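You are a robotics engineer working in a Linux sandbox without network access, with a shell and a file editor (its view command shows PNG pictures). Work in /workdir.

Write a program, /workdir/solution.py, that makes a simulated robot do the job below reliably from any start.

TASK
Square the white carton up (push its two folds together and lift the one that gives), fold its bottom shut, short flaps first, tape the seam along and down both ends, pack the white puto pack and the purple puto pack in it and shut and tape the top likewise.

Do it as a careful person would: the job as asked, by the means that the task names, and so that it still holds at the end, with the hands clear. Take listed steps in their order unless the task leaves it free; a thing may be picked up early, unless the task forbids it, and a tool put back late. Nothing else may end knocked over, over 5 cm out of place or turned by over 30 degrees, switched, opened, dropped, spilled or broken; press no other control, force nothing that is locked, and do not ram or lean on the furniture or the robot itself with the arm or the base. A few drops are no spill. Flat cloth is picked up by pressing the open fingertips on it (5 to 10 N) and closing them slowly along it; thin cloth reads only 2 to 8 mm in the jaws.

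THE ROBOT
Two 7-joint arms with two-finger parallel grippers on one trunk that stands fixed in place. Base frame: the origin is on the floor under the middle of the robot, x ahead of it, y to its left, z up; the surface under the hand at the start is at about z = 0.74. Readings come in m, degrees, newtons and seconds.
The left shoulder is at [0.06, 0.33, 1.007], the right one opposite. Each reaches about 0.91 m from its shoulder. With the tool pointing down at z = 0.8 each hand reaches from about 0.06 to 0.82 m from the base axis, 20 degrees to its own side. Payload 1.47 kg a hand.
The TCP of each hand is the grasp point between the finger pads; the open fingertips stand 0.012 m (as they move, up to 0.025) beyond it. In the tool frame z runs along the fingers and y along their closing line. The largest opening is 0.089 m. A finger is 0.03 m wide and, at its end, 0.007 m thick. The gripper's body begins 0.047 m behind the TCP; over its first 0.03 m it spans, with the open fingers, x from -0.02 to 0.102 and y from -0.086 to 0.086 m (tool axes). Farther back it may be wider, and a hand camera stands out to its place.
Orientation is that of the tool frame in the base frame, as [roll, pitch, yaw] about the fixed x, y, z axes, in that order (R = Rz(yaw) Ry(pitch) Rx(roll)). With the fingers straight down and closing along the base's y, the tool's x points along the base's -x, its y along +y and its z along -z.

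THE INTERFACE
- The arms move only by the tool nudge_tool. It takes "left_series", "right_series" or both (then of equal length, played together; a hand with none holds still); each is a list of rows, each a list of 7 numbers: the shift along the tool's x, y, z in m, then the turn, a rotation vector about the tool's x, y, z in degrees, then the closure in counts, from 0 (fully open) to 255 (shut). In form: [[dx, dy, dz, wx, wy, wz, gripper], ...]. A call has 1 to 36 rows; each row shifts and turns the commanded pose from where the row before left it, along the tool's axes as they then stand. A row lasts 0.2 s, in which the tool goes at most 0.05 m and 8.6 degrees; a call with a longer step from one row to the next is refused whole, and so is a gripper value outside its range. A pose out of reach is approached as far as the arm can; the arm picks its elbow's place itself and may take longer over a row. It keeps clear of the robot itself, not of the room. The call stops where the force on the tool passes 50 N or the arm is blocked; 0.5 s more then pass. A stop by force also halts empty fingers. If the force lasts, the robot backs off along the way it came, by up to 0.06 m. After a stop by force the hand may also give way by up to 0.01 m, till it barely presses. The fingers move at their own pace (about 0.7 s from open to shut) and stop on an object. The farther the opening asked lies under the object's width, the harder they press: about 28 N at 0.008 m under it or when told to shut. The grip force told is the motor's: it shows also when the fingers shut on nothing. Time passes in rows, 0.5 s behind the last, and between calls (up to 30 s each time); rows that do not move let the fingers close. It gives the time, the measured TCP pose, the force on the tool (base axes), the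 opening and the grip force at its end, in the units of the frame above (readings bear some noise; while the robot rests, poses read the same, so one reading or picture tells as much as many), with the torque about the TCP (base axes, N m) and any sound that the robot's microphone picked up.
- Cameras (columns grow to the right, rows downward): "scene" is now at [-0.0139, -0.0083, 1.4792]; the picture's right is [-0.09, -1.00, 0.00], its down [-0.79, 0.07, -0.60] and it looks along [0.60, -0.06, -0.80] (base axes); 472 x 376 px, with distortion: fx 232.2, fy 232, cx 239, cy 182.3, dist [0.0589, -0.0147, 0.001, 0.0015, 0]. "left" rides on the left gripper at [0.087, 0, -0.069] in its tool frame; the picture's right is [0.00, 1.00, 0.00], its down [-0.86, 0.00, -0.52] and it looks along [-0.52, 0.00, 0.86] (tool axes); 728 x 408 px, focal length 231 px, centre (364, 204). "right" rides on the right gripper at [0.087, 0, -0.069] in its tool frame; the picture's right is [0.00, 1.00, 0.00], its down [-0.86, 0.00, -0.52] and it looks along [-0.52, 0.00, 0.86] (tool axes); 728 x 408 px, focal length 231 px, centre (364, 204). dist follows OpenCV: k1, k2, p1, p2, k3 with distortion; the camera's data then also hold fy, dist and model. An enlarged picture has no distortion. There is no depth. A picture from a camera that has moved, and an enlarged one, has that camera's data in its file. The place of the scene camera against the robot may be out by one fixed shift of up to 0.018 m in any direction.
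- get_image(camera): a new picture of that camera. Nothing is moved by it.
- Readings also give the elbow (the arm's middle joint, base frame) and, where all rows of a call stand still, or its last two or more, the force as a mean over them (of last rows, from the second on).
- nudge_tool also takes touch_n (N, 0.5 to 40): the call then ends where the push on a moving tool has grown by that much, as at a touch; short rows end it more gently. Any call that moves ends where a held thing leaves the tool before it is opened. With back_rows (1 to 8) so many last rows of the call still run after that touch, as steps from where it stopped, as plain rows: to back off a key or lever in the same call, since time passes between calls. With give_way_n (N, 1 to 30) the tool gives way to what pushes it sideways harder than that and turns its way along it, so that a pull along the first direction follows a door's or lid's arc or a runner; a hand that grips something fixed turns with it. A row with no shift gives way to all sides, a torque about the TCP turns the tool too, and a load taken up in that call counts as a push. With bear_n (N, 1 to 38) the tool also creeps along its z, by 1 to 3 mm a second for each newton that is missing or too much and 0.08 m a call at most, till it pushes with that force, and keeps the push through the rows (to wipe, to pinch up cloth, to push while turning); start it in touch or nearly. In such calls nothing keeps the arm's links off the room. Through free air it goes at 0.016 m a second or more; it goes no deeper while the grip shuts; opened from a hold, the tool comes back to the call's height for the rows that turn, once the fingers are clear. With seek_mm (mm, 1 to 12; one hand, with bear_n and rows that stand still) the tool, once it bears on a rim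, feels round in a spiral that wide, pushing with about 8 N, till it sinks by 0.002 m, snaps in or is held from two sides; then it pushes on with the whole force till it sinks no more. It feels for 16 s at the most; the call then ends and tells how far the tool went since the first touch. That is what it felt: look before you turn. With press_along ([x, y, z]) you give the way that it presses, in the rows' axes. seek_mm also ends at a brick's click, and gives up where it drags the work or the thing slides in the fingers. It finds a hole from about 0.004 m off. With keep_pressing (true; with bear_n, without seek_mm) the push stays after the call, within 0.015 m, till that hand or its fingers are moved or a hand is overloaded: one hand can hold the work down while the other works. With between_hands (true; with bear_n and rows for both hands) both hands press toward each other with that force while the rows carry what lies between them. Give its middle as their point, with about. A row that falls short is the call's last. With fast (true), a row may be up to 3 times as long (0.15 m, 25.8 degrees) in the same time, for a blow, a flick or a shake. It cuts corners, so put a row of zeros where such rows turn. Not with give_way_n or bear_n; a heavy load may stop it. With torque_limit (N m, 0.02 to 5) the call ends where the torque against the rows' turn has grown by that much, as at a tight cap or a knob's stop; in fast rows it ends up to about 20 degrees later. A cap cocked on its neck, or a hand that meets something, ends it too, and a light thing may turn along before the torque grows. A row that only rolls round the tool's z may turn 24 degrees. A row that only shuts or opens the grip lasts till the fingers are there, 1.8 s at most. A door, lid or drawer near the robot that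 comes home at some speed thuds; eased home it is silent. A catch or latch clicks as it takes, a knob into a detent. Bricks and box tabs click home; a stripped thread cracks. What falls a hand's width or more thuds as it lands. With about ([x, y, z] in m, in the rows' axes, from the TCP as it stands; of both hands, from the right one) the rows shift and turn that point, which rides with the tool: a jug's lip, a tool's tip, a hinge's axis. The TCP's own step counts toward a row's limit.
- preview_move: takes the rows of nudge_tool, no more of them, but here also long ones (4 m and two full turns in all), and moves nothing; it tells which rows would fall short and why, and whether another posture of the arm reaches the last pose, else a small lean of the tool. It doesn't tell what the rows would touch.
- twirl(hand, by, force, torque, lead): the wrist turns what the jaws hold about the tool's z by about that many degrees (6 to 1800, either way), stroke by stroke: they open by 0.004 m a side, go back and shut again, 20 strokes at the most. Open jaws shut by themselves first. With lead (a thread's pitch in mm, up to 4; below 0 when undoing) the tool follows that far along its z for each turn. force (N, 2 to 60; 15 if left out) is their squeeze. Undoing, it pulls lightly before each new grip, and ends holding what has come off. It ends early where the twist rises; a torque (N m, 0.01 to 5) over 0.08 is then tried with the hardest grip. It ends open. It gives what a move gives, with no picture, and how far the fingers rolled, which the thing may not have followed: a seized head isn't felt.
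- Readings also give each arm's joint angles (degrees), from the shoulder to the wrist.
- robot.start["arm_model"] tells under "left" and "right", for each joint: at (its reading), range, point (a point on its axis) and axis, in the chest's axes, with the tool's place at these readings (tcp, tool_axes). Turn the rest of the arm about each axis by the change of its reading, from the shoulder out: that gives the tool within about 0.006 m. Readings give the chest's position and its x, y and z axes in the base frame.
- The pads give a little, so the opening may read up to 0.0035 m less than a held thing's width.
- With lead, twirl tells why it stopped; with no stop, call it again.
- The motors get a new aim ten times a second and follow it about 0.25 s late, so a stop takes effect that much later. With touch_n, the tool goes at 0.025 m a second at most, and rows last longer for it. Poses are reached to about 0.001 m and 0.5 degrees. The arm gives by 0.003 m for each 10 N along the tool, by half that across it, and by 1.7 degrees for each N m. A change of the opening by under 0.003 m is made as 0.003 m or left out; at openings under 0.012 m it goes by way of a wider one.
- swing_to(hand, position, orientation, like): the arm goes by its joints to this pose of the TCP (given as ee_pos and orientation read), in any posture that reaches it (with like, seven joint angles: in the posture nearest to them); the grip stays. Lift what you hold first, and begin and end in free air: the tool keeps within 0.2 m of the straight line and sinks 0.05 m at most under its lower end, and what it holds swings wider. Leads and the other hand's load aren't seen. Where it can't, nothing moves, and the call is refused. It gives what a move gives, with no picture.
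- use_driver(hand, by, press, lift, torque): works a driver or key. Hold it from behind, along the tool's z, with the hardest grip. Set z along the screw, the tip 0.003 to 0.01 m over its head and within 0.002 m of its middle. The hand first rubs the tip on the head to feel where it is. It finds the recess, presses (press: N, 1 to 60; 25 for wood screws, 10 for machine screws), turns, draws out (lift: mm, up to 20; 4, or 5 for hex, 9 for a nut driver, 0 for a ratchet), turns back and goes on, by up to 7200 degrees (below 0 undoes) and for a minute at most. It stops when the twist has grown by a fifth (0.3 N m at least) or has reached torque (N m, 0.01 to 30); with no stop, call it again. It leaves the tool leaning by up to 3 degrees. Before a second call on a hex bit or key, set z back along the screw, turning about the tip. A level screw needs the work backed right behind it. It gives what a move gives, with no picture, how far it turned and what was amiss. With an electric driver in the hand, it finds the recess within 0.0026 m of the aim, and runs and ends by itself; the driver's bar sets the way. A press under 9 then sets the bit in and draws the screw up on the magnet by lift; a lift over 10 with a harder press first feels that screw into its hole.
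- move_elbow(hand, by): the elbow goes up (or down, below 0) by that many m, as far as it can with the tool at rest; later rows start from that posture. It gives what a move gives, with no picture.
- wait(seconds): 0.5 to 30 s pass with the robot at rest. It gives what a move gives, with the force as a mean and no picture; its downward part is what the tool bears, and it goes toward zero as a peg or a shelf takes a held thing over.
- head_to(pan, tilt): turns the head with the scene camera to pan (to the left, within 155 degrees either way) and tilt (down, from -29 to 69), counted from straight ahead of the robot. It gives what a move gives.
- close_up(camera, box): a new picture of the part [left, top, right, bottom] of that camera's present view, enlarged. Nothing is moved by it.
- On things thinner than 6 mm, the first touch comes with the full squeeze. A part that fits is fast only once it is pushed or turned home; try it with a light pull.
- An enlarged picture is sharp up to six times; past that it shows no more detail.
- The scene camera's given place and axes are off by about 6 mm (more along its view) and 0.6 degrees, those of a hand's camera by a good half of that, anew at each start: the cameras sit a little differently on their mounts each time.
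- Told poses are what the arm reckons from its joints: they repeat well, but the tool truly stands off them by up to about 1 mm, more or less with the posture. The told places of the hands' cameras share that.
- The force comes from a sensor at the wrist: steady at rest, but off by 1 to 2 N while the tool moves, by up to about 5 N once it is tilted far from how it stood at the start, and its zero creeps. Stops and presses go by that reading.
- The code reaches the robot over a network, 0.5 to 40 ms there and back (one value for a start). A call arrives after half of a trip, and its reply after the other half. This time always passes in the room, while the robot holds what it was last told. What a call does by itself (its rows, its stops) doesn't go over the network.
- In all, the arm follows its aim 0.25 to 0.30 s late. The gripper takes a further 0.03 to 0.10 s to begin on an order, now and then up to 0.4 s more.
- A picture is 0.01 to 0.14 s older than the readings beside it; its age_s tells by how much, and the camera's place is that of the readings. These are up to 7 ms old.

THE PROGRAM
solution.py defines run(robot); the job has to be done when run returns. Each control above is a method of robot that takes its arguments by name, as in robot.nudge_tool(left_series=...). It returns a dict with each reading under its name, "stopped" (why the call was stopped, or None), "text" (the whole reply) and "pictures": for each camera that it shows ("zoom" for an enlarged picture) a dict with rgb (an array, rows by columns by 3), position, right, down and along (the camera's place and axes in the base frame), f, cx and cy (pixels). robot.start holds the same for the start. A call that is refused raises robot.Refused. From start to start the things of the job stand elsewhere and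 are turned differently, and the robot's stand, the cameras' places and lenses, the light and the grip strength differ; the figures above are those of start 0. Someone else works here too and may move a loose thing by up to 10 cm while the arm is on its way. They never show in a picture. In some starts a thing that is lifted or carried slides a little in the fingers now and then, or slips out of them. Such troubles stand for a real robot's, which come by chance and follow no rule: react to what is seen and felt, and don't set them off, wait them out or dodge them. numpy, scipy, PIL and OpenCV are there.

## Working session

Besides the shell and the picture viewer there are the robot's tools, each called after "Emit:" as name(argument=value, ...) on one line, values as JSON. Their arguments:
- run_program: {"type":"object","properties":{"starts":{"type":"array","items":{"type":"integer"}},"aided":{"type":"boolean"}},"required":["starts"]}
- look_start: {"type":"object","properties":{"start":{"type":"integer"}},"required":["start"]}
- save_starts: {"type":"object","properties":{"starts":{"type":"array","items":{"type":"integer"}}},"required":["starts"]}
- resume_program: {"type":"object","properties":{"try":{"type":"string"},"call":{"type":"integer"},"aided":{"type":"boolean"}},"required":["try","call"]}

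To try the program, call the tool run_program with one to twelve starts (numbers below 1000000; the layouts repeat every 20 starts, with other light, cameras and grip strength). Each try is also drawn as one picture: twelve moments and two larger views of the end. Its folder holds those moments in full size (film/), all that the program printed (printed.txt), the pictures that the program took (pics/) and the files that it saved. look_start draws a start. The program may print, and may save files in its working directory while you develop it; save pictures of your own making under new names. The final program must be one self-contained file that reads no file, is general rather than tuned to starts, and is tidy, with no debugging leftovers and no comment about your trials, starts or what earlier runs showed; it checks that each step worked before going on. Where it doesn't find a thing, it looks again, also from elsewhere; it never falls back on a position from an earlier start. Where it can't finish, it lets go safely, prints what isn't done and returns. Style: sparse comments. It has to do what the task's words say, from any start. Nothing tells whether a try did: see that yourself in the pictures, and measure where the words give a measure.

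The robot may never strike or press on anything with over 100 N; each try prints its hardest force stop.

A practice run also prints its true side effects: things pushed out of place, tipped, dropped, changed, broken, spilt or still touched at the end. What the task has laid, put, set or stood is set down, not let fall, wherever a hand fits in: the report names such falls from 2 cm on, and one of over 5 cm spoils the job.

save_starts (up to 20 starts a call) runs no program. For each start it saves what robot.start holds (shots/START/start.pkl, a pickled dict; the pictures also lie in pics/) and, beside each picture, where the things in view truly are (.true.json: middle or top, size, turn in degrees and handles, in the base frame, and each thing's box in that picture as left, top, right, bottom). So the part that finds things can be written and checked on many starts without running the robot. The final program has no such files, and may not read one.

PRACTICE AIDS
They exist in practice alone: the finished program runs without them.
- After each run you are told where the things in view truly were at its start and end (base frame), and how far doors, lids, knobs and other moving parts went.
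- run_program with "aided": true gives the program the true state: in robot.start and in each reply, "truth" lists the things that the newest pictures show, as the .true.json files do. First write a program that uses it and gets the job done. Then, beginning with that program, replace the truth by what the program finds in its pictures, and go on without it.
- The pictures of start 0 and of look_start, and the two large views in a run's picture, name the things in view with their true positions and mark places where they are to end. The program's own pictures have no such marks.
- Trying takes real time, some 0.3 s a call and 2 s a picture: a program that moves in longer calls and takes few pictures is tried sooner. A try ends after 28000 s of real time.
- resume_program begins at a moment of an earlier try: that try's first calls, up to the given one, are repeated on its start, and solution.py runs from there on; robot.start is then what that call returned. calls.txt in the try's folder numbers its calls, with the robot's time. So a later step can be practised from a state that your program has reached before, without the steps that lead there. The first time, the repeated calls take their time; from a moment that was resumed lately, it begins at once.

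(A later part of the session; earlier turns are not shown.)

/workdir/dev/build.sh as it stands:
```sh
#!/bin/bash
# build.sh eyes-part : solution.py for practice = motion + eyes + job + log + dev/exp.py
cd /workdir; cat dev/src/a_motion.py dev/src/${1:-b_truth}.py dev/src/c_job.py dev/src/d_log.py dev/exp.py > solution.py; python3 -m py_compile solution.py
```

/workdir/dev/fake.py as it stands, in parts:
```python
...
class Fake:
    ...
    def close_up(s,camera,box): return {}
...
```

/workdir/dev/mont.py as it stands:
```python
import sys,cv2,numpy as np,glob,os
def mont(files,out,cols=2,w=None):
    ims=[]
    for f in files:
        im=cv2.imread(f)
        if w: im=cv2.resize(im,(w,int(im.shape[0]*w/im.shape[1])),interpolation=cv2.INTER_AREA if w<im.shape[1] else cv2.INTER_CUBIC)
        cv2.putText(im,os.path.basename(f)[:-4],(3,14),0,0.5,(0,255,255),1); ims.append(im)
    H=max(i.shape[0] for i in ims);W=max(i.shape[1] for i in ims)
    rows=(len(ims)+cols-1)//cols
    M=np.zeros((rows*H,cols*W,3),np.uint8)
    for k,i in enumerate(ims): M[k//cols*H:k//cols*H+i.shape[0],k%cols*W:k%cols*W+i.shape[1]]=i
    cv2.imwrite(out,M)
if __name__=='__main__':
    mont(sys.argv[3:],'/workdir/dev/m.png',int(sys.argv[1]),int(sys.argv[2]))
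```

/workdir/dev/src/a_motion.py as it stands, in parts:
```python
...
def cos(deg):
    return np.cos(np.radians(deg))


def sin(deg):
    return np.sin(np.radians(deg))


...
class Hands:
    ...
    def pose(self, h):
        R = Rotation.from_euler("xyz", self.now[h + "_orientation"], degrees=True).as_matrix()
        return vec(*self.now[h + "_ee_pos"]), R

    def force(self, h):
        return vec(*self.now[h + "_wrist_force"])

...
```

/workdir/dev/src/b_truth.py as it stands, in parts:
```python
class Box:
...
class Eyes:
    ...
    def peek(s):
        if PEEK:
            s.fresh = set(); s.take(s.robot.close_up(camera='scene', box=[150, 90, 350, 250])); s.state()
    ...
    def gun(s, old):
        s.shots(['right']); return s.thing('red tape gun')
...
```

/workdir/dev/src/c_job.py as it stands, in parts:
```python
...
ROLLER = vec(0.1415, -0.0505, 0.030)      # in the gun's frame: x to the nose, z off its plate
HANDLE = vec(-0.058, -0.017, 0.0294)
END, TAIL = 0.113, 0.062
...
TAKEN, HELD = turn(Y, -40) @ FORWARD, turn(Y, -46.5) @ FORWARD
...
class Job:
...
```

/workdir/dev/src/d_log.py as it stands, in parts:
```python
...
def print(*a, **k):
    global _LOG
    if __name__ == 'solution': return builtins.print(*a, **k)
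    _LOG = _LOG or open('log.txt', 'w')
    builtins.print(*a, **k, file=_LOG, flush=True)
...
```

```bash
cd /workdir; sed 's/ q\[[^]]*\]//; s/\b0\./\./g' runs/050_start6/log.txt | tr '\n' '@' | sed 's/@ *at/ at/g; s/@ *T/ T/g' | tr '@' '\n' | cut -c1-170; ls runs/050_start6/pics | head -20; python3 dev/mont.py 2 600 runs/050_start6/pics/*zoom.png
```

```text
     at .0064 .0075
293 r[.426 .152 1.081] F[-.3 0 -5.5]   at .0166 .0097
295 r[.425 .161 1.071] F[-.3 0 -5.4]   at .025 .0004
296 r[.425 .159 1.041] F[-.3 .1 -5.2]   at .0237 -.0298
298 r[.425 .16 1.013] F[-.4 .2 -5 ]   at .0244 -.0577
299 r[.427 .152 1.013] F[-.4 .2 -5.4]   at .0158 -.0575
300 r[.426 .149 1.014] F[-.4 1.8 -5 ]   at .0135 -.0573
301 r[.426 .147 1.014] F[-1 3.2 -4.8] e[-1 1 1]   at .0117 -.0569
302 r[.427 .145 1.015] F[-1.4 4.6 -3.8] e[-2 2 2]   at .0098 -.056
303 r[.427 .144 1.016] F[-1.5 5.5 -3.5] e[-2 4 3]   at .0081 -.0554 T bb=89 fb=89 lb=90 bt=2 lw=90 [.406, -.121, .865] -78.0 90
304 r[.426 .143 1.011] F[-1.6 5.4 -4.2] e[-3 3 2]   at .0079 -.0598
305 r[.427 .143 1.005] F[-1.5 5.2 -3.7] e[-2 3 2]   at .0077 -.0656 T bb=89 fb=89 lb=90 bt=2 lw=90 [.406, -.121, .865] -78.0 90
306 r[.431 .123 1.023] F[-1.2 5 -2.6] e[-2 3 3]   at .0092 -.065
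307 r[.433 .111 1.032] F[-2.3 7.5 -1.8] e[-3 5 4]   at .0132 -.064
308 r[.434 .1 1.042] F[-2.2 8.6 -.4] e[-5 6 6]   at .0172 -.062
309 r[.437 .089 1.049] F[-2.8 10.4 2.6] e[-5 8 8]   at .0197 -.0597
311 r[.433 .117 1.037] F[0 -.1 -5.1]   at .0347 -.067 T bb=89 fb=89 lb=90 lw=90 [.405, -.123, .865] -78.0 90
316 r[.518 -.287 1.177] F[-.6 -.1 -4.8] e[-2 -0 1] !! heard: snap  
212_zoom.json
212_zoom.png
215_zoom.json
215_zoom.png
221_zoom.json
221_zoom.png
224_zoom.json
224_zoom.png
```

View /workdir/dev/m.png

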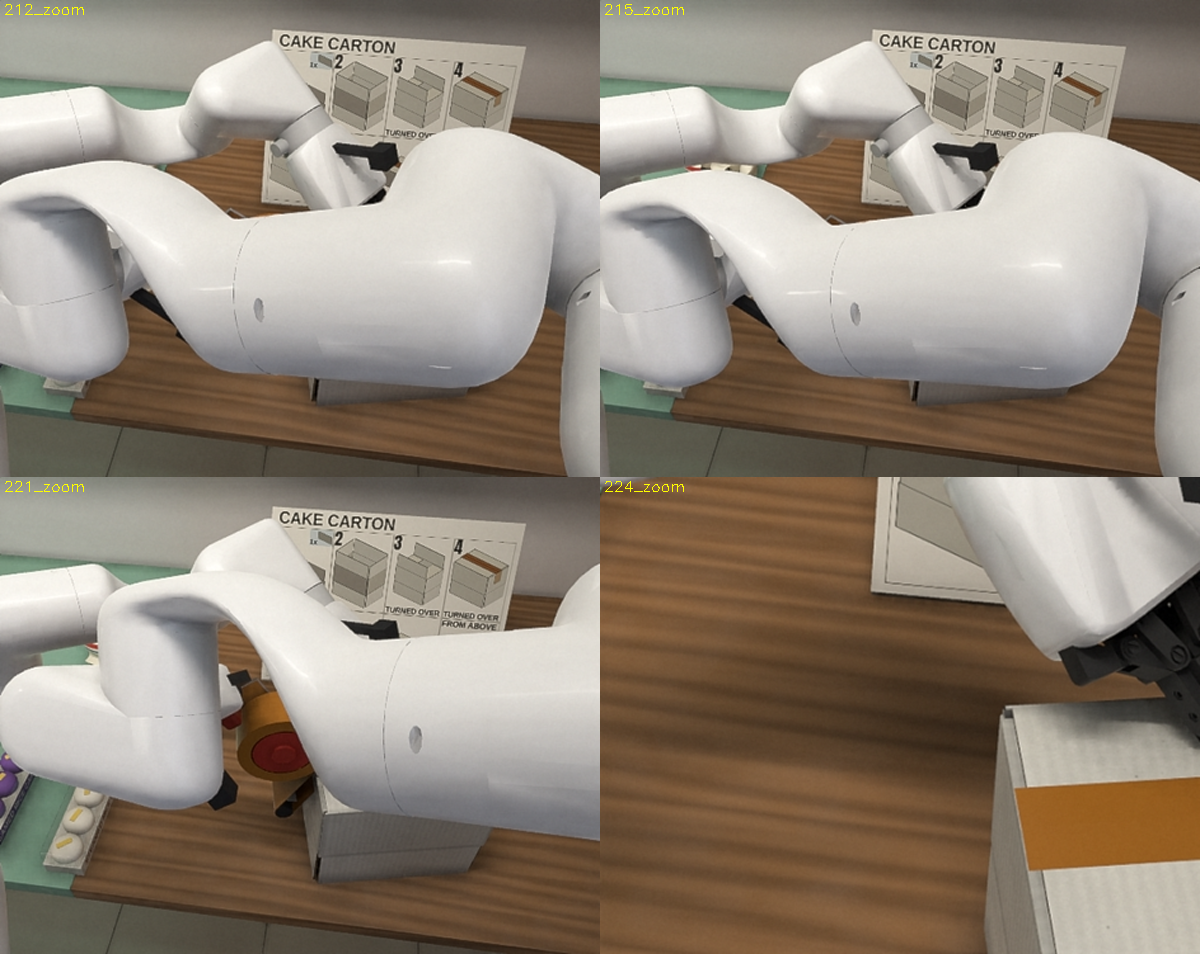

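```bash
cd /workdir; cat > dev/l3.sh <<'E'
#!/bin/bash
d=$(ls -d /workdir/runs/* | tail -1)
sed 's/ q\[[^]]*\]//; s/\b0\./\./g; s/ r\[[^]]*\]//; s/!! heard://; s/ lw=90//; s/ rw=90//' $d/log.txt | tr '\n' '@' | sed 's/@ *at/ at/g; s/@ *T/ T/g' | tr '@' '\n' | cut -c1-${1:-150}
E
chmod +x dev/l3.sh; cat > dev/exp.py <<'E'


@guarded
def run(robot):
    global PEEK
    PEEK = True
    j=Job(robot); H=j.hands
    j.box=Box((.480,-.103),12,'inverted'); gun=j.roller_at
    def where(t):
        p=H.pose('right')[0]-gun(0,0,t)[0]; print('     at', round(p@j.box.left-END,4), round(p[2],4))
    def go(a,z,t=50,**k):
        H.go('right',gun(END+a,z,t),**k); where(t)
    H.aim['right']=gun(.1,.009,50)
    def pic(): robot.close_up(camera='scene', box=[205,145,275,200])
    where(50)
    H.now=robot.move_elbow(hand='right',by=-.15); where(50)
    go(-.004,.007,step=.003); pic()
    for a in range(0,91,15):
        go(.007*sin(a),.007*cos(a),step=.003)
    pic()
    for z in (-.004,-.008,-.012,-.016,-.022,-.03,-.04,-.05,-.062):
        go(.007,z,step=.003)
        if z in (-.012,-.022,-.04,-.062): pic()
        if H.force('right')[2]>8: break
    pic()
    go(.03,z,step=.006); pic()
    j.eyes.peek()
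E
dev/build.sh
```

```text
(no output)
```

Emit:
resume_program(try="049_start6", call=165, aided=true)

```text
start 6: the program ran to its end; ended at 301 s after 16 calls; force stops 0; side effects: cake carton back bottom is still touched; tape gun is still touched; picture: runs/051_start6/film.png
truly, at the start (base frame, m): white carton middle [0.516, -0.015, 0.741], turned -90.0 degrees; white puto pack middle [0.546, 0.17, 0.762], turned -2.0 degrees; white carton inside top [0.471, -0.015, 0.818], turned -90.0 degrees; purple puto pack middle [0.616, 0.321, 0.762], turned -161.0 degrees; white carton back bottom flap middle [0.428, -0.165, 0.75], turned to 0.0 degrees (shut 90.0, open 0.0); white carton back wall middle [0.516, -0.165, 0.75], turned to 178.0 degrees (shut 90.0, open 0.0); white carton front bottom flap middle [0.428, -0.015, 0.741], turned to 0.0 degrees (shut 90.0, open 0.0); white carton back top flap middle [0.604, -0.165, 0.75], turned to 0.0 degrees (shut 90.0, open 0.0); white carton left bottom flap middle [0.431, 0.02, 0.748], turned to 0.0 degrees (shut 90.0, open 0.0); white carton left wall middle [0.516, 0.02, 0.748], turned to 2.0 degrees (shut 90.0, open 0.0); white carton front top flap middle [0.604, -0.015, 0.741], turned to 0.0 degrees (shut 90.0, open 0.0); white carton left top flap middle [0.601, 0.02, 0.748], turned to 0.0 degrees (shut 90.0, open 0.0); red tape gun middle [0.54, -0.416, 0.769], turned 10.0 degrees
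truly, at the end (base frame, m): white carton middle [0.405, -0.119, 0.865], turned -78.0 degrees; white puto pack middle [0.447, 0.34, 0.762], turned 0.0 degrees; white carton inside top [0.48, -0.104, 0.91], turned -78.0 degrees; purple puto pack middle [0.447, 0.48, 0.762], turned -180.0 degrees; white carton back bottom flap middle [0.518, -0.096, 0.916], turned to 88.7 degrees (shut 90.0, open 0.0); white carton left bottom flap middle [0.465, -0.032, 0.912], turned to 89.6 degrees (shut 90.0, open 0.0); white carton back wall middle [0.555, -0.088, 0.865], turned to 90.1 degrees (shut 90.0, open 0.0); red tape gun middle [0.432, 0.107, 1.042], turned -78.0 degrees; white carton front bottom flap middle [0.443, -0.112, 0.916], turned to 88.7 degrees (shut 90.0, open 0.0); white carton right bottom flap middle [0.495, -0.176, 0.912], turned to 89.6 degrees (shut 90.0, open 0.0); white carton left wall middle [0.458, 0.006, 0.865], turned to 89.9 degrees (shut 90.0, open 0.0); white carton right wall middle [0.503, -0.213, 0.865], turned to 89.9 degrees (shut 90.0, open 0.0); white carton back top flap middle [0.554, -0.088, 0.777], turned to 2.3 degrees (shut 90.0, open 0.0); white carton left top flap middle [0.458, 0.006, 0.781], turned to -0.0 degrees (shut 90.0, open 0.0); white carton front top flap middle [0.405, -0.119, 0.778], turned to -0.2 degrees (shut 90.0, open 0.0); carton leaflet middle [0.885, -0.09, 0.873], turned -90.0 degrees
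truly, parts that move: white carton back bottom flap turns from 90 (shut) to 0 (open) degrees: 0 at the start, -0.1 to 90.3 on the way, 88.7 at the end; white carton back wall turns from 90 (shut) to 0 (open) degrees: 178 at the start, 45.3 to 178 on the way, 90.1 at the end; white carton front bottom flap turns from 90 (shut) to 0 (open) degrees: 0 at the start, 0 to 90.3 on the way, 88.7 at the end; white carton back top flap turns from 90 (shut) to 0 (open) degrees: 0 at the start, -0.1 to 2.3 on the way, 2.3 at the end; white carton left bottom flap turns from 90 (shut) to 0 (open) degrees: 0 at the start, 0 to 117 on the way, 89.6 at the end; white carton left wall turns from 90 (shut) to 0 (open) degrees: 2 at the start, 2 to 134.7 on the way, 89.9 at the end; white carton front top flap turns from 90 (shut) to 0 (open) degrees: 0 at the start, -0.8 to 0.9 on the way, -0.2 at the end; white carton left top flap turns from 90 (shut) to 0 (open) degrees: 0 at the start, 0 to 0 on the way, -0 at the end
```

```bash
cd /workdir; dev/l3.sh; python3 dev/mont.py 3 450 $(ls -d runs/* | tail -1)/pics/*zoom.png
```

```text
     at -.0146 .0094 at -.0151 .0096
293 F[-.4 -.2 .1] e[-1 -2 1]   at -.0059 .008
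294 F[-.2 -.4 -.2] e[-2 -2 0]   at -.0018 .0074
295 F[-.7 -.4 .2] e[-2 -2 0]   at .0001 .0071
296 F[-.2 -.5 .5] e[-2 -2 1]   at .0024 .0069
296 F[-.9 -.1 2.1] e[-1 -2 1]   at .0031 .006
297 F[-.4 .5 3.4] e[-2 -3 2]   at .0039 .0055
298 F[-.7 .3 4.1] e[-2 -3 3]   at .0045 .0047
299 F[-1 1.3 6.1] e[-2 -2 4]   at .0057 .0038
300 F[-.5 1.6 8.2] e[-3 -2 5]   at .0057 .0012
301 F[-.6 .2 -5.3] e[-1 -3 -1]   at .0277 -.0053 T bb=89 fb=89 lb=90 rb=90 bt=2 [.405, -.119, .865] -78.0 90
```

View /workdir/dev/m.png

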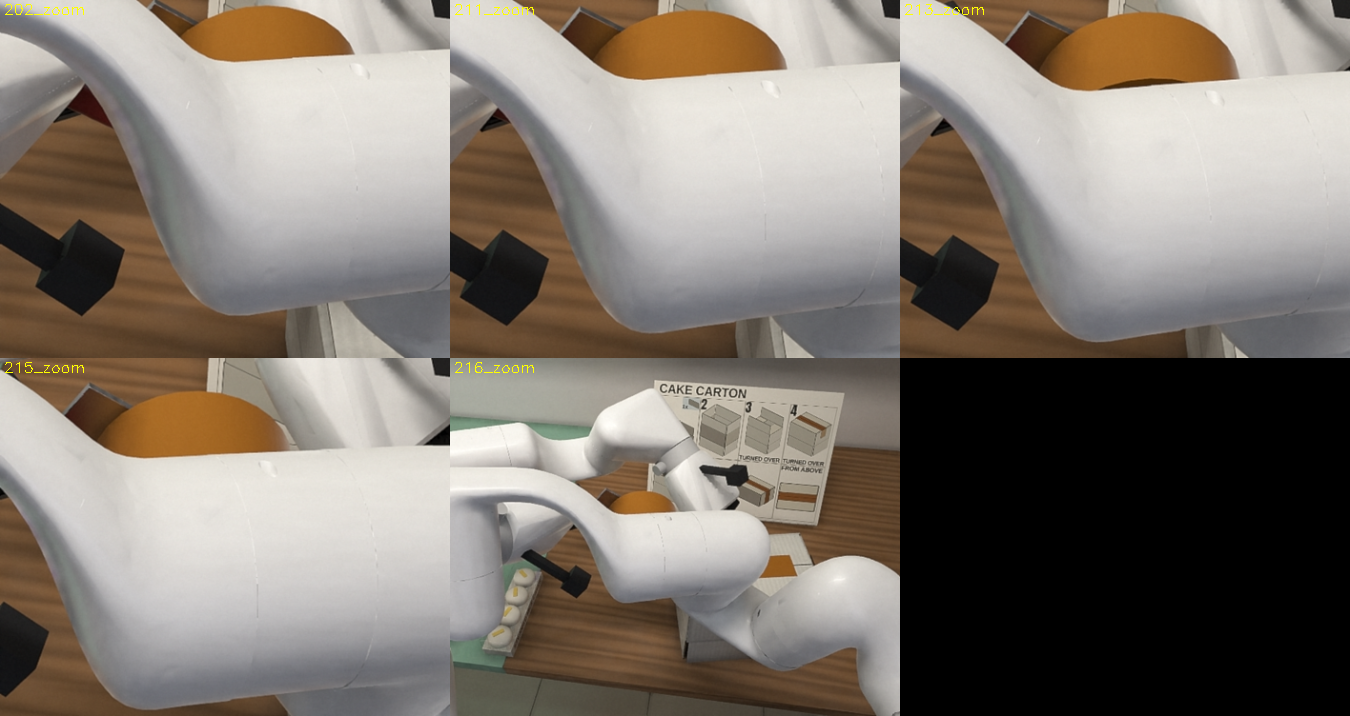

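```bash
cd /workdir; cat > dev/exp.py <<'E'


@guarded
def run(robot):
    global PEEK
    PEEK = True
    j=Job(robot); H=j.hands
    j.box=Box((.4805,-.1035),12,'inverted'); gun=j.roller_at
    def where():
        p,R=H.pose('right'); G=R@HELD.T; p=p+G@(ROLLER-HANDLE)-j.box.face
        print('     at', round(p@j.box.left-END,4), round(p[2],4), 'tilt', round(np.degrees(np.arctan2(-G[:,0]@j.box.left,-G[2,0])),1))
    def go(a,z,t=50,**k):
        H.go('right',gun(END+a,z,t),**k); where()
    H.go('right',gun(END+.016,.009,50),gun(END+.026,0,50),gun(END+.026,-.05,50),step=.006)
    for t in (42,50,56,62,68,74):
        H.go('right',gun(END+.026,-.05,t),twist=4)
        for a in (.018,.0155,.013,.0105,.008): 
            go(a,-.05,t,step=.003)
            if H.force('right')[1]>3: break
        H.go('right',gun(END+.026,-.05,t),step=.006)
E
dev/build.sh
```

```text
(no output)
```

Emit:
resume_program(try="049_start6", call=167)

```text
start 6: the program ran to its end; ended at 316 s after 23 calls; force stops 0; side effects: cake carton back bottom is still touched; tape gun is still touched; picture: runs/052_start6/film.png
truly, at the start (base frame, m): white carton middle [0.516, -0.015, 0.741], turned -90.0 degrees; white puto pack middle [0.546, 0.17, 0.762], turned -2.0 degrees; white carton inside top [0.471, -0.015, 0.818], turned -90.0 degrees; purple puto pack middle [0.616, 0.321, 0.762], turned -161.0 degrees; white carton back bottom flap middle [0.428, -0.165, 0.75], turned to 0.0 degrees (shut 90.0, open 0.0); white carton back wall middle [0.516, -0.165, 0.75], turned to 178.0 degrees (shut 90.0, open 0.0); white carton front bottom flap middle [0.428, -0.015, 0.741], turned to 0.0 degrees (shut 90.0, open 0.0); white carton back top flap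 middle [0.604, -0.165, 0.75], turned to 0.0 degrees (shut 90.0, open 0.0); white carton left bottom flap middle [0.431, 0.02, 0.748], turned to 0.0 degrees (shut 90.0, open 0.0); white carton left wall middle [0.516, 0.02, 0.748], turned to 2.0 degrees (shut 90.0, open 0.0); white carton front top flap middle [0.604, -0.015, 0.741], turned to 0.0 degrees (shut 90.0, open 0.0); white carton left top flap middle [0.601, 0.02, 0.748], turned to 0.0 degrees (shut 90.0, open 0.0); red tape gun middle [0.54, -0.416, 0.769], turned 10.0 degrees
truly, at the end (base frame, m): white carton middle [0.405, -0.12, 0.865], turned -78.0 degrees; white puto pack middle [0.447, 0.34, 0.762], turned 0.0 degrees; white carton inside top [0.48, -0.104, 0.91], turned -78.0 degrees; purple puto pack middle [0.447, 0.48, 0.762], turned -180.0 degrees; white carton back bottom flap middle [0.518, -0.096, 0.916], turned to 88.8 degrees (shut 90.0, open 0.0); white carton left bottom flap middle [0.465, -0.032, 0.912], turned to 89.6 degrees (shut 90.0, open 0.0); white carton back wall middle [0.555, -0.089, 0.865], turned to 90.1 degrees (shut 90.0, open 0.0); red tape gun middle [0.435, 0.108, 0.994], turned -77.0 degrees; white carton front bottom flap middle [0.443, -0.112, 0.916], turned to 88.6 degrees (shut 90.0, open 0.0); white carton right bottom flap middle [0.495, -0.176, 0.912], turned to 89.6 degrees (shut 90.0, open 0.0); white carton left wall middle [0.457, 0.005, 0.865], turned to 89.9 degrees (shut 90.0, open 0.0); white carton right wall middle [0.503, -0.213, 0.865], turned to 89.9 degrees (shut 90.0, open 0.0); white carton left top flap middle [0.457, 0.005, 0.781], turned to -0.0 degrees (shut 90.0, open 0.0); white carton front top flap middle [0.405, -0.12, 0.778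], turned to -0.1 degrees (shut 90.0, open 0.0); carton leaflet middle [0.885, -0.09, 0.873], turned -90.0 degrees
truly, parts that move: white carton back bottom flap turns from 90 (shut) to 0 (open) degrees: 0 at the start, 0 to 88.8 on the way, 88.8 at the end; white carton back wall turns from 90 (shut) to 0 (open) degrees: 178 at the start, 90.1 to 178 on the way, 90.1 at the end; white carton front bottom flap turns from 90 (shut) to 0 (open) degrees: 0 at the start, 0 to 88.7 on the way, 88.6 at the end; white carton back top flap turns from 90 (shut) to 0 (open) degrees: 0 at the start, 0 to 0 on the way, 0 at the end; white carton left bottom flap turns from 90 (shut) to 0 (open) degrees: 0 at the start, 0 to 89.6 on the way, 89.6 at the end; white carton left wall turns from 90 (shut) to 0 (open) degrees: 2 at the start, 2 to 89.9 on the way, 89.9 at the end; white carton front top flap turns from 90 (shut) to 0 (open) degrees: 0 at the start, -0.2 to 0 on the way, -0.1 at the end; white carton left top flap turns from 90 (shut) to 0 (open) degrees: 0 at the start, 0 to 0 on the way, -0 at the end
FAILED Trouble('the right arm fell short of its aim') ['run:707', 'run:753', 'go:196', 'w:718', 'move:183']
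```

```bash
cd /workdir; dev/l3.sh 260 | grep -v '^[0-9]* F\[[^]]*\]\( e\[[^]]*\]\)\? *$'
```

```text
298 F[-.5 .3 -5.1]   at .0171 -.0498 tilt 42.3
298 F[-.5 .4 -5 ]   at .0151 -.0495 tilt 42.1
299 F[-.6 1.5 -5 ]   at .0141 -.0499 tilt 41.9
300 F[-1 3 -4.5] e[-1 1 1]   at .0135 -.0497 tilt 41.5
301 F[-.9 4.3 -3.8] e[-2 2 2]  snap   at .0129 -.0497 tilt 41.2
304 F[-.4 .2 -5.3]   at .0181 -.0497 tilt 49.9
305 F[-.4 .1 -5.4]   at .0152 -.0498 tilt 49.9
306 F[-.5 .1 -5.4]   at .0134 -.0502 tilt 49.9
307 F[-.6 2.5 -5.2]   at .013 -.0507 tilt 49.5
308 F[-1 4.1 -4.3] e[-1 3 1]   at .0129 -.0507 tilt 49.3
310 F[-.4 .2 -5.4] e[ 2 -12 12] !! right hand out of reach, approached as far as the arm can: row 1 (row 1: the arm would meet the other arm; short by .007 m and 2.0 degrees)  
311 F[-.5 .2 -5.2] e[ 3 -12 11]   at .0179 -.0507 tilt 51.1
311 F[-.2 .1 -5.2] e[ 3 -12 11]   at .0153 -.0509 tilt 51.0
312 F[-.5 0 -5.4] e[ 3 -12 10]   at .0129 -.0518 tilt 51.1
313 F[-.9 2.1 -4.7] e[ 2 -11 12]   at .0128 -.0516 tilt 50.6
314 F[-.9 4.5 -4.3] e[ 2 -10 12]   at .0126 -.0521 tilt 50.2
316 F[-.3 0 -5.1] !! right hand out of reach, approached as far as the arm can: row 1 (row 1: the arm would meet the other arm; short by .011 m and 3.0 degrees)   Traceback (most recent call last):
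  File "solution.py", line 707, in run
    try: fn(robot)
         ~~^^^^^^^
  File "solution.py", line 753, in run
    H.go('right',gun(END+.026,-.05,t),twist=4)
    ~~~~^^^^^^^^^^^^^^^^^^^^^^^^^^^^^^^^^^^^^^
  File "solution.py", line 196, in go
    return self.move({h: path}, **how)
           ~~~~~~~~~^^^^^^^^^^^^^^^^^^
  File "solution.py", line 718, in w
    return fn(self, *a, **k)
  File "solution.py", line 183, in move
    raise Trouble(stopped or f"the {short[0]} arm fell short of its aim")
<run_path>.Trouble: the right arm fell short of its aim
```

```bash
cd /workdir; cat > dev/exp.py <<'E'


@guarded
def run(robot):
    global PEEK
    PEEK = True
    j=Job(robot); H=j.hands
    j.box=Box((.4805,-.1035),12,'inverted'); gun=j.roller_at
    def where():
        p,R=H.pose('right'); G=R@HELD.T; p=p+G@(ROLLER-HANDLE)-j.box.face
        print('     at', round(p@j.box.left-END,4), round(p[2],4), 'tilt', round(np.degrees(np.arctan2(-G[:,0]@j.box.left,-G[2,0])),1))
    def go(a,z,t=50,**k):
        H.go('right',gun(END+a,z,t),**k); where()
    H.go('right',gun(END+.015,.009,50),gun(END+.016,.004,50),step=.006)
    for z in (.004,0,-.004,-.008,-.012,-.017,-.022):
        H.go('right',gun(END+.015,z,50),step=.004)
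        go(.007,z,step=.003)
        if z>-.02: H.go('right',gun(END+.015,z,50),step=.004)
    for z in (-.03,-.045,-.062): go(.007,z,step=.004)
    for t,a in ((44,.007),(40,.009),(36,.011)): go(a,-.062,t,twist=3)
    go(.035,-.062,36,step=.006)
    H.go('right',gun(END+.04,.06,32),gun(0,.06,10),gun(-END-.035,.06,-2))
    robot.close_up(camera='scene', box=[205,145,275,200])
E
dev/build.sh
```

```text
(no output)
```

Emit:
resume_program(try="049_start6", call=167)

```text
start 6: the program ran to its end; ended at 326 s after 30 calls; force stops 0; side effects: cake carton back bottom is still touched; tape gun is still touched; picture: runs/053_start6/film.png
truly, at the start (base frame, m): white carton middle [0.516, -0.015, 0.741], turned -90.0 degrees; white puto pack middle [0.546, 0.17, 0.762], turned -2.0 degrees; white carton inside top [0.471, -0.015, 0.818], turned -90.0 degrees; purple puto pack middle [0.616, 0.321, 0.762], turned -161.0 degrees; white carton back bottom flap middle [0.428, -0.165, 0.75], turned to 0.0 degrees (shut 90.0, open 0.0); white carton back wall middle [0.516, -0.165, 0.75], turned to 178.0 degrees (shut 90.0, open 0.0); white carton front bottom flap middle [0.428, -0.015, 0.741], turned to 0.0 degrees (shut 90.0, open 0.0); white carton back top flap middle [0.604, -0.165, 0.75], turned to 0.0 degrees (shut 90.0, open 0.0); white carton left bottom flap middle [0.431, 0.02, 0.748], turned to 0.0 degrees (shut 90.0, open 0.0); white carton left wall middle [0.516, 0.02, 0.748], turned to 2.0 degrees (shut 90.0, open 0.0); white carton front top flap middle [0.604, -0.015, 0.741], turned to 0.0 degrees (shut 90.0, open 0.0); white carton left top flap middle [0.601, 0.02, 0.748], turned to 0.0 degrees (shut 90.0, open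 0.0); red tape gun middle [0.54, -0.416, 0.769], turned 10.0 degrees
truly, at the end (base frame, m): white carton middle [0.405, -0.121, 0.865], turned -78.0 degrees; white puto pack middle [0.447, 0.34, 0.762], turned 0.0 degrees; white carton inside top [0.48, -0.105, 0.91], turned -78.0 degrees; purple puto pack middle [0.447, 0.48, 0.762], turned -180.0 degrees; white carton back bottom flap middle [0.518, -0.097, 0.916], turned to 88.9 degrees (shut 90.0, open 0.0); white carton left bottom flap middle [0.465, -0.033, 0.912], turned to 89.6 degrees (shut 90.0, open 0.0); white carton back wall middle [0.555, -0.089, 0.865], turned to 90.1 degrees (shut 90.0, open 0.0); red tape gun middle [0.521, -0.302, 1.114], turned 91.0 degrees; white carton front bottom flap middle [0.442, -0.113, 0.916], turned to 88.6 degrees (shut 90.0, open 0.0); white carton right bottom flap middle [0.495, -0.177, 0.912], turned to 89.6 degrees (shut 90.0, open 0.0); white carton left wall middle [0.457, 0.004, 0.865], turned to 89.9 degrees (shut 90.0, open 0.0); white carton right wall middle [0.503, -0.214, 0.865], turned to 89.9 degrees (shut 90.0, open 0.0); white carton left top flap middle [0.457, 0.004, 0.781], turned to -0.0 degrees (shut 90.0, open 0.0); white carton front top flap middle [0.405, -0.121, 0.778], turned to -0.0 degrees (shut 90.0, open 0.0); carton leaflet middle [0.885, -0.09, 0.873], turned -90.0 degrees
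truly, parts that move: white carton back bottom flap turns from 90 (shut) to 0 (open) degrees: 0 at the start, 0 to 88.9 on the way, 88.9 at the end; white carton back wall turns from 90 (shut) to 0 (open) degrees: 178 at the start, 90.1 to 178 on the way, 90.1 at the end; white carton front bottom flap turns from 90 (shut) to 0 (open) degrees: 0 at the start, 0 to 88.7 on the way, 88.6 at the end; white carton back top flap turns from 90 (shut) to 0 (open) degrees: 0 at the start, 0 to 0 on the way, 0 at the end; white carton left bottom flap turns from 90 (shut) to 0 (open) degrees: 0 at the start, 0 to 89.6 on the way, 89.6 at the end; white carton left wall turns from 90 (shut) to 0 (open) degrees: 2 at the start, 2 to 89.9 on the way, 89.9 at the end; white carton front top flap turns from 90 (shut) to 0 (open) degrees: 0 at the start, -0.2 to 0 on the way, -0 at the end; white carton left top flap turns from 90 (shut) to 0 (open) degrees: 0 at the start, 0 to 0 on the way, -0 at the end
```

```bash
cd /workdir; dev/l3.sh 260 | grep -v '^[0-9]* F\[[^]]*\]\( e\[[^]]*\]\)\? *$'; python3 dev/mont.py 1 500 $(ls -d runs/* | tail -1)/pics/*zoom.png
```

```text
296 F[-.4 1.5 -3.2]   at .0073 .0053 tilt 50.2
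299 F[-1.2 4 -4.3] e[-1 2 1]  rip   at .0113 -.001 tilt 49.1
302 F[-.5 4.3 -3.8] e[-1 2 1]   at .0117 -.0049 tilt 49.1
305 F[-1.1 4.5 -4.2] e[-1 3 1]   at .0126 -.0093 tilt 49.0
307 F[-1.2 4 -4 ] e[-1 3 -0]   at .0127 -.0144 tilt 49.0
310 F[-1 4.2 -3.9] e[-1 3 0]  rip   at .0125 -.0189 tilt 49.1
314 F[-.9 4.6 -3.9] e[-1 2 1]   at .0124 -.0238 tilt 49.0
314 F[-1.1 4.2 -3.8] e[-1 3 1]   at .0124 -.0314 tilt 49.1
316 F[-1.3 3.6 -4.2] e[-1 3 -0]  rip   at .0123 -.0474 tilt 49.1
317 F[-.9 4.1 -3.9] e[-2 3 0]   at .0123 -.064 tilt 49.1
318 F[-1 3.4 -5.6]   at .0119 -.0649 tilt 42.9
319 F[-1 3.9 -4 ] e[-1 2 -0]  snap   at .0127 -.063 tilt 39.5
320 F[-1.5 5.6 -2.4] e[-2 4 1]   at .0172 -.0619 tilt 35.4
322 F[-.5 -.1 -5.5] e[0 0 -2]   at .0343 -.0636 tilt 36.3
```

View /workdir/dev/m.png

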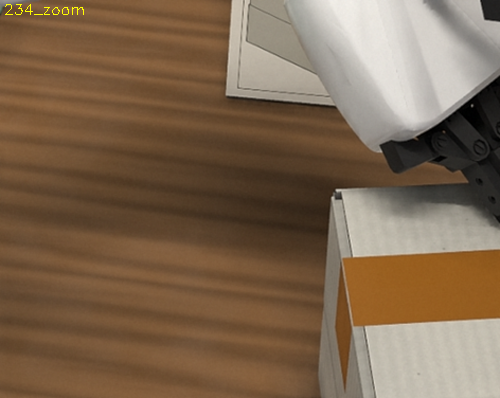

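```bash
cd /workdir
cat dev/ik8.py; cat dev/fake.py; grep "q\[" runs/049_start6/log.txt | tail -3 | cut -c1-200;  grep "q\[" runs/049_start14/log.txt | tail -3 | cut -c1-200
```

```text
import sys,itertools; sys.path.insert(0,'/workdir/dev')
from ik5 import *
from multiprocessing import Pool
H=Hands.__new__(Hands); H.arms=A
def job(a):
    x,y,yaw=a; c=vec(x,y,TABLE)
    gp=lambda tool,up=0:(c+turn(Z,yaw)@HANDLE+up*Z,turn(Z,yaw)@tool)
    path=[gp(TAKEN,.2),gp(TAKEN),gp(TAKEN,.12),(vec(max(x,.45),y+.06,1.0),HELD),(vec(.48,-.28,1.15),HELD)]
    try: m,q=H.posture('right',path); q=A['right'].follow(q,path[:2])[0]; return f'{m:3.0f} {np.degrees(q[[3,5]]).round(0).astype(int)} {A["right"].chain(q)[2][3].round(2)}'
    except Trouble: return '  -'
with Pool(2) as P:
    for x in (.34,.38,.44,.5,.62):
      for y in (-.40,-.5,-.6):
        print(x,y,*[f'{r:36s}' for r in P.map(job,[(x,y,w) for w in (-5,12,28)])],flush=True)
"""Kinematic stand-in for the robot, to catch errors and reach problems offline."""
import sys,pickle,json,glob,numpy as np
sys.path.insert(0,'/workdir'); sys.path.insert(0,'/workdir/dev')
import solution as M
from scipy.spatial.transform import Rotation as Rot
import ik3
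from lay import truth
class Fake:
    class Refused(Exception): pass
    def __init__(s,n):
        s.start=pickle.load(open(f'/workdir/shots/{n}/start.pkl','rb')); s.T=truth(n); s.start['truth']=list(s.T.values())
        s.arm={h:M.Arm(s.start['arm_model'][h],np.array([0,0,1.007])) for h in M.HANDS}
        s.q={h:np.radians(s.start[h+'_joint angles']) for h in M.HANDS}; s.g={h:0 for h in M.HANDS}; s.t=0; s.worst={}
        s.cmd={h:s.arm[h].chain(s.q[h])[:2] for h in M.HANDS}; s.wall=-0.62 if 'red tape gun' not in s.T else max(-.82,s.T['red tape gun']['centre'][1]-.21)
    def note(s,k,v):
        w=M._where().split(':')[0]; 
        if v[0]<s.worst.get((w,k),(9e9,))[0]: s.worst[w,k]=(*v,M._where())
    def check(s):
        for h in M.HANDS:
            m,j=ik3.margin(h,s.q[h][None]); s.note('lim',(m,h,j)); s.note('clr',(*ik3.clear(h,s.q[h],s.wall),h))
        a,b=(ik3.caps(h,s.q[h]) for h in M.HANDS)
        s.note('arms',min((ik3.segd(*a[i][:2],*b[k][:2])-a[i][2]-b[k][2],i,k) for i in a for k in b))
    def reply(s,stopped=None):
        r=dict(stopped=stopped,time=s.t)
        for h in M.HANDS:
            p,R=s.arm[h].chain(s.q[h])[:2]; gap=0.0887*(1-s.g[h]/255)
            if s.g[h]==125: gap=.055
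            if s.g[h]==255 and h=='right': gap=.021
            r.update({h+'_ee_pos':p,h+'_orientation':Rot.from_matrix(R).as_euler('xyz',degrees=True),h+'_wrist_force':[0,0,8*(M._where().startswith('square'))],h+'_finger_gap':gap,h+'_joint angles':np.degrees(s.q[h]),h+'_grip_force':0})
        return r
    def nudge_tool(s,touch_n=None,**k):
        n=len(next(iter(k.values()))); assert 1<=n<=36
        for i in range(int(n*0.55) if touch_n else n):
            for h in M.HANDS:
                if h+'_series' in k:
                    r=np.array(k[h+'_series'][i]); assert np.linalg.norm(r[:3])<=.05 and np.linalg.norm(r[3:6])<=8.6 and 0<=r[6]<=255
                    p,R=s.cmd[h]; s.cmd[h]=(p+R@r[:3],R@Rot.from_rotvec(r[3:6],degrees=True).as_matrix()); s.g[h]=r[6]
                    for _ in range(3): s.q[h]=np.clip(s.q[h]+s.arm[h].step(s.q[h],*s.cmd[h])[0],*s.arm[h].limits.T)
            s.t+=.2
            if i%3==2 or i==n-1: s.check()
        s.t+=.5
        return s.reply('the force on the tool changed by as much as was asked' if touch_n else None)
    def swing_to(s,hand,position,orientation,like):
        s.cmd[hand]=(np.array(position),Rot.from_euler('xyz',orientation,degrees=True).as_matrix()); q0=s.q[hand]
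        for a in np.linspace(0,1,8): s.q[hand]=q0+a*(np.radians(like)-q0); s.check()
        s.t+=4; return s.reply()
    def wait(s,seconds): s.t+=seconds; return s.reply()
    def get_image(s,camera): return {}
    def close_up(s,camera,box): return {}
def whole(j):
    j.survey(); home=j.slide_gun(j.stand); j.clear_packs(); j.slide_flat(); j.square(); j.look('lying'); j.tip_over('inverted'); j.shut('inverted')
    j.tip_over('lying'); j.look('lying'); j.tip_over('upright'); j.look('upright'); j.pack('white',1); j.look('upright'); j.pack('purple',-1); j.shut('upright'); j.slide_gun(home)
if __name__=='__main__':
    import io,contextlib
    G={1:(.56,-.49,2),3:(.36,-.40,0),5:(.45,-.57,15),12:(.48,-.55,20),15:(.55,-.50,12)}
    M.Eyes.carton=lambda s,old,stance,hands:M.Box(old.centre,old.yaw,stance)
    M.Eyes.flat=lambda s,old:old
    M.Hands.bear=lambda *a:None
    M.Eyes.gun=lambda s,old:old
    M.Eyes.pack=lambda s,n,old:old
    for n in map(int,sys.argv[1:]):
        r=Fake(n)
        if 'red tape gun' not in r.T: r.start['truth'].append(dict(name='red tape gun',centre=G[n][:2],yaw=G[n][2])); r.wall=G[n][1]-.21
        o=io.StringIO()
        with contextlib.redirect_stdout(o):
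            try: whole(M.Job(r)); e=''
            except M.Trouble as x: e=str(x)+' | '+o.getvalue().splitlines()[-1]
        open(f'/tmp/fake{n}.txt','w').write(o.getvalue())
        print(n,f'{r.t:.0f}s',o.getvalue().count('SW'),'swings',e,[(k[1],round(float(v[0]),3),*v[1:]) for k,v in r.worst.items() if v[0]<{'lim':8,'clr':.015,'arms':.015}[k[1]]],flush=True)
242 tape_first_end:619 l[0.473 -0.072 1.057] F[-0.1 -0.5 -0.3] q[24 13 20 90 2 69 145]  
252 tape_first_end:625 SW r[0.518 -0.289 1.175] F[-0.3 -0.3 -4.7] q[ 52 -43 -36 130 -35 44 -161]  
276 tape_second_end:646 SW l[0.59 0.2 1.1 ] F[0.5 0.1 -0.9] q[-31 64 85 44 -12 115 -90]  
258 tape_first_end:619 l[0.398 -0.067 1.057] F[-0.1 -0.1 -0.2] q[ 8 1 39 104 6 66 147]  
268 tape_first_end:625 SW r[0.44 -0.284 1.175] F[0.2 0.2 -3.1] q[ 46 -57 -25 140 -36 52 -156]  
291 tape_second_end:646 SW l[0.519 0.2 1.101] F[-0.2 -0.5 -0.2] q[-40 63 90 62 -10 117 -94]  
```

```bash
cd /workdir; sed -n 1,60p dev/ik3.py; cat dev/ik5.py | head -30; cat dev/ik7.py | head -50; ls runs/049_start14 runs/052_start6
```

```text
import sys; sys.path.insert(0,'dev')
from lib1 import *
import pickle
ST=pickle.load(open('/workdir/shots/0/start.pkl','rb'))
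ARM={h:Arm(ST['arm_model'][h]) for h in HANDS}
def segd(a,b,c,d,n=9):
    s=np.linspace(0,1,n)[:,None]; P=a+s*(b-a); u=d-c; k=np.clip((P-c)@u/(u@u+1e-12),0,1)[:,None]
    return np.linalg.norm(P-c-k*u,axis=1).min()
def caps(h,q):
    p,R,P,J=ARM[h].fk(q); A=J[3:].T
    sh=V(.06,.33*S[h],1.007); el=P[3]; w=p-0.247*R[:,2]
    k=sh+A[2]*((el-sh)@A[2]); f0=P[4]+A[4]*((el-P[4])@A[4]); f1=P[4]+A[4]*((w-P[4])@A[4])
    return dict(up=(sh,k,.06),el=(k,f0,.06),fore=(f0,f1,.048),wr=(f1,w,.048),hand=(w,p-.09*R[:,2],.048),cam=(p+R@V(.09,0,-.08),p+R@V(.04,0,-.16),.022),fing=(p-.07*R[:,2],p+.01*R[:,2],.025))
MAST=(V(-.08,0,.7),V(-.08,0,1.5),.03)
def clear(h,q,wall=-.66):
    c=caps(h,q); m=[]
    for n,(a,b,r) in c.items():
        m.append((segd(a,b,*MAST[:2])-r-MAST[2],n+'-mast'))
        m.append((min(a[1],b[1])-r-wall,n+'-wall'))
        if n in('up','el','fore','wr'): m.append((min(a[2],b[2])-r-.76,n+'-table'))
        if n in('fore','wr','hand','cam'):
            for s in(1,-1): m.append((segd(a,b,V(.06,.33*s,.74),V(.06,.33*s,1.007))-r-.065,n+'-base'))
        if n in('hand','cam'): m.append((segd(a,b,*c['up'][:2])-r-.06,n+'-up'))
    return min(m)
def track(h,q,path,step=0.03):
    a=ARM[h]; Q=[]; p0,R0=a.fk(q)[:2]; worst=0
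    for p,R in path:
        rv=Rot.from_matrix(R@R0.T).as_rotvec(); n=int(max(1,np.linalg.norm(p-p0)/step,np.linalg.norm(rv)/0.12))+1
        for k in range(1,n+1):
            pk=p0+(p-p0)*k/n; Rk=Rot.from_rotvec(rv*k/n).as_matrix()@R0
            for _ in range(2):
                e,J,P=a.err(q,pk,Rk); q=q+J.T@np.linalg.solve(J@J.T+1e-4*np.eye(6),e)
            Q.append(q); worst=max(worst,np.linalg.norm(e))
        p0,R0=p,R
    return np.array(Q),worst
def postures(h,p,R,n=40,seed=0):
    a=ARM[h]; rng=np.random.default_rng(seed); out=[]
    for i in range(n):
        q0=rng.uniform([-120,-80,-120,30,-170,-80,-170],[120,80,120,160,170,150,170])
        q,e=a.solve(q0,p,R,False,40)
        if e<1e-3: out.append(np.radians(q))
    return out
def margin(h,Q):
    L=ARM[h].lim; m=np.degrees(np.minimum(Q-L[:,0],L[:,1]-Q)); return m.min(),int(m.min(0).argmin())+1
def tape_path(C,al,top,p2=326):
    v=Rz(al)@X; t=np.cross(Z,v); T=V(C[0],C[1],top)
    return [gun(T+x*t+z*Z,psi,v) for x,z,psi in ((-.15,.05,268),(-.125,-.065,268),(-.125,.012,268),(-.05,.012,268),(0,.012,285),(.05,.012,305),(.125,.012,p2),(.125,-.07,p2),(.125,-.07,298),(.16,.05,298))]
if __name__=='__main__':
  for x in map(float,sys.argv[1:]):
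   for y in (-.25,-.15,-.05,.05):
    o=f'{x} {y:5.2f}'
    for al in (0,15,30,45,60):
      path=tape_path((x,y),al,.9165); best=(-9,)
      for q in postures('right',*path[0],n=24):
        Q,w=track('right',q,path)
        m,j=margin('right',Q); c=min(clear('right',k) for k in Q[::3]) if m>-20 else (-1,'')
        sc=min(m/500,c[0],0.05-w*5)
        if sc>best[0]: best=(sc,m,j,c,np.degrees(q).round(),np.degrees(Q[-8]).round())
      if len(best)>1: print(x,y,al,f'{best[0]:.3f} J{best[2]} {best[1]:.0f} {best[3][0]:.3f} {best[3][1]}',best[4],best[5],flush=True)
import sys,itertools; sys.path.insert(0,'/workdir')
from solution import *
import solution as S
chest=vec(0,0,1.007); A={h:Arm(ARM_MODEL[h],chest) for h in HANDS}
def caps(h,q):
    p,R,P,ax=A[h].chain(q)
    k=P[4]+ax[4]*((P[3]-P[4])@ax[4])*.85
    return [(P[0],P[2],.06),(P[2],P[3],.06),(P[3],k,.055),(k,P[4],.05),(P[4],P[6],.05),(P[6],p-.06*R[:,2],.05),(p-.06*R[:,2],p+.02*R[:,2],.02),(p-.08*R[:,2],p-.08*R[:,2]+.1*R[:,0],.02)]
def dist(a,b):
    s=np.linspace(0,1,12)[:,None]; best=(9,)
    for i,(p,q,r) in enumerate(a):
        for j,(u,v,w) in enumerate(b):
            d=np.linalg.norm((p+s*(q-p))[:,None]-(u+s*(v-u))[None],axis=2).min()-r-w
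            best=min(best,(round(d,3),i,j))
    return best
def guncaps(p,R):
    G=R@HELD.T; o=p-G@HANDLE; W=lambda *a:o+G@vec(*a)
    return [(W(-.14,-.017,.03),W(-.02,-.017,.03),.02),(W(.1415,-.05,.01),W(.1415,-.05,.05),.014)]+[(W(.04+.03*cos(a),.0075+.03*sin(a),.028),W(.04+.03*cos(a+60),.0075+.03*sin(a+60),.028),.031) for a in range(0,360,60)]
if __name__=='__main__':
  for wx,st in itertools.product((.40,.48),('inverted','upright')):
    box=Box((wx,-.11),0,st); face=box.top+.0015*Z; end=.113
    def gun(along, up, tilt):
        G = frame(-box.far, -sin(tilt) * box.left - cos(tilt) * Z)
        return face + along * box.left + up * Z - G @ (ROLLER - HANDLE), G @ HELD
    start=gun(-end-.035,.06,-2); q=A['right'].solve(np.radians([40,-54,-26,142,-42,50,-143]),*start,0*Z); Q=[]
    for g in ((-.13,-.06,-2),(-.055,.012,-2),(0,.012,20),(.05,.012,38),(.1,.012,54),(.125,0,54),(.125,-.06,54),(.132,-.06,28),(.15,-.06,30),(.16,.05,30)):
        q,m=A['right'].follow(q,[gun(*g)]); Q.append((q,caps('right',q)+guncaps(*gun(*g)),m))
    print(wx,st,'right room',min(x[2] for x in Q).round(0),np.degrees(Q[6][0]).round(0))
    res=[]
    for az,lean,(dx,dy),roll,el in itertools.product((30,45,60),(35,50,62),((.035,.02),(.045,.06)),(0,90,180,270),(20,55,90)):
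import sys,itertools; sys.path.insert(0,'/workdir/dev')
from ik5 import *
from multiprocessing import Pool
H=Hands.__new__(Hands); H.arms=A
def job(a):
    wx,yaw,(s0,stance),aim0,lean=a; box=Box((wx,-.10),yaw,s0); after=Box((wx,-.10),11 if stance!='lying' else 0,stance)
    middle = box.centre + (box.height + 0.008) * Z - (0.015 if stance == "upright" else 0) * box.far
    aim = turn(box.left, aim0) @ -Z
    def pinch(h, half, up=0.0):
        out = SIDE[h] * box.left
        R = frame(cos(lean) * aim - sin(lean) * out, out)
        return middle + half * out + up * Z - R @ vec(-0.014, 0, 0.0238), R, 110
    lifted = max(box.height, after.height) + 0.055
    def carried(pose, s, height):
        R = turn(Z, (after.yaw-box.yaw) * s) @ turn(box.left, 90 * s)
        centre = box.centre + s * (after.centre - box.centre) + height * Z
        return centre + R @ (pose[0] - box.centre - box.height * Z), R @ pose[1]
    o=[]
    for h in HANDS:
        path=[pinch(h,.2,.2),pinch(h, 0.16, 0.04), pinch(h, 0.125)]+[carried(pinch(h, 0.11), s, lifted) for s in np.linspace(0,1,6)]
        try: m,q=H.posture(h,path); o.append((round(m),np.degrees(q).round(0).astype(int).tolist(),np.degrees(A[h].follow(q,path)[0]).round(0).astype(int).tolist()))
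        except Trouble: o.append(None)
    return a,*o
with Pool(2) as P:
    for r in P.imap(job,[(wx,yaw,st,-33,42) for wx in (.40,.48) for yaw,st in ((0,('lying','inverted')),(11,('inverted','lying')),(18,('inverted','lying')),(0,('lying','upright')),(-8,('lying','upright')))]): print(*r,flush=True)
runs/049_start14:
calls.txt
film
film.png
log.txt
pics
printed.txt
solution.py

runs/052_start6:
calls.txt
film
film.png
log.txt
printed.txt
solution.py
```

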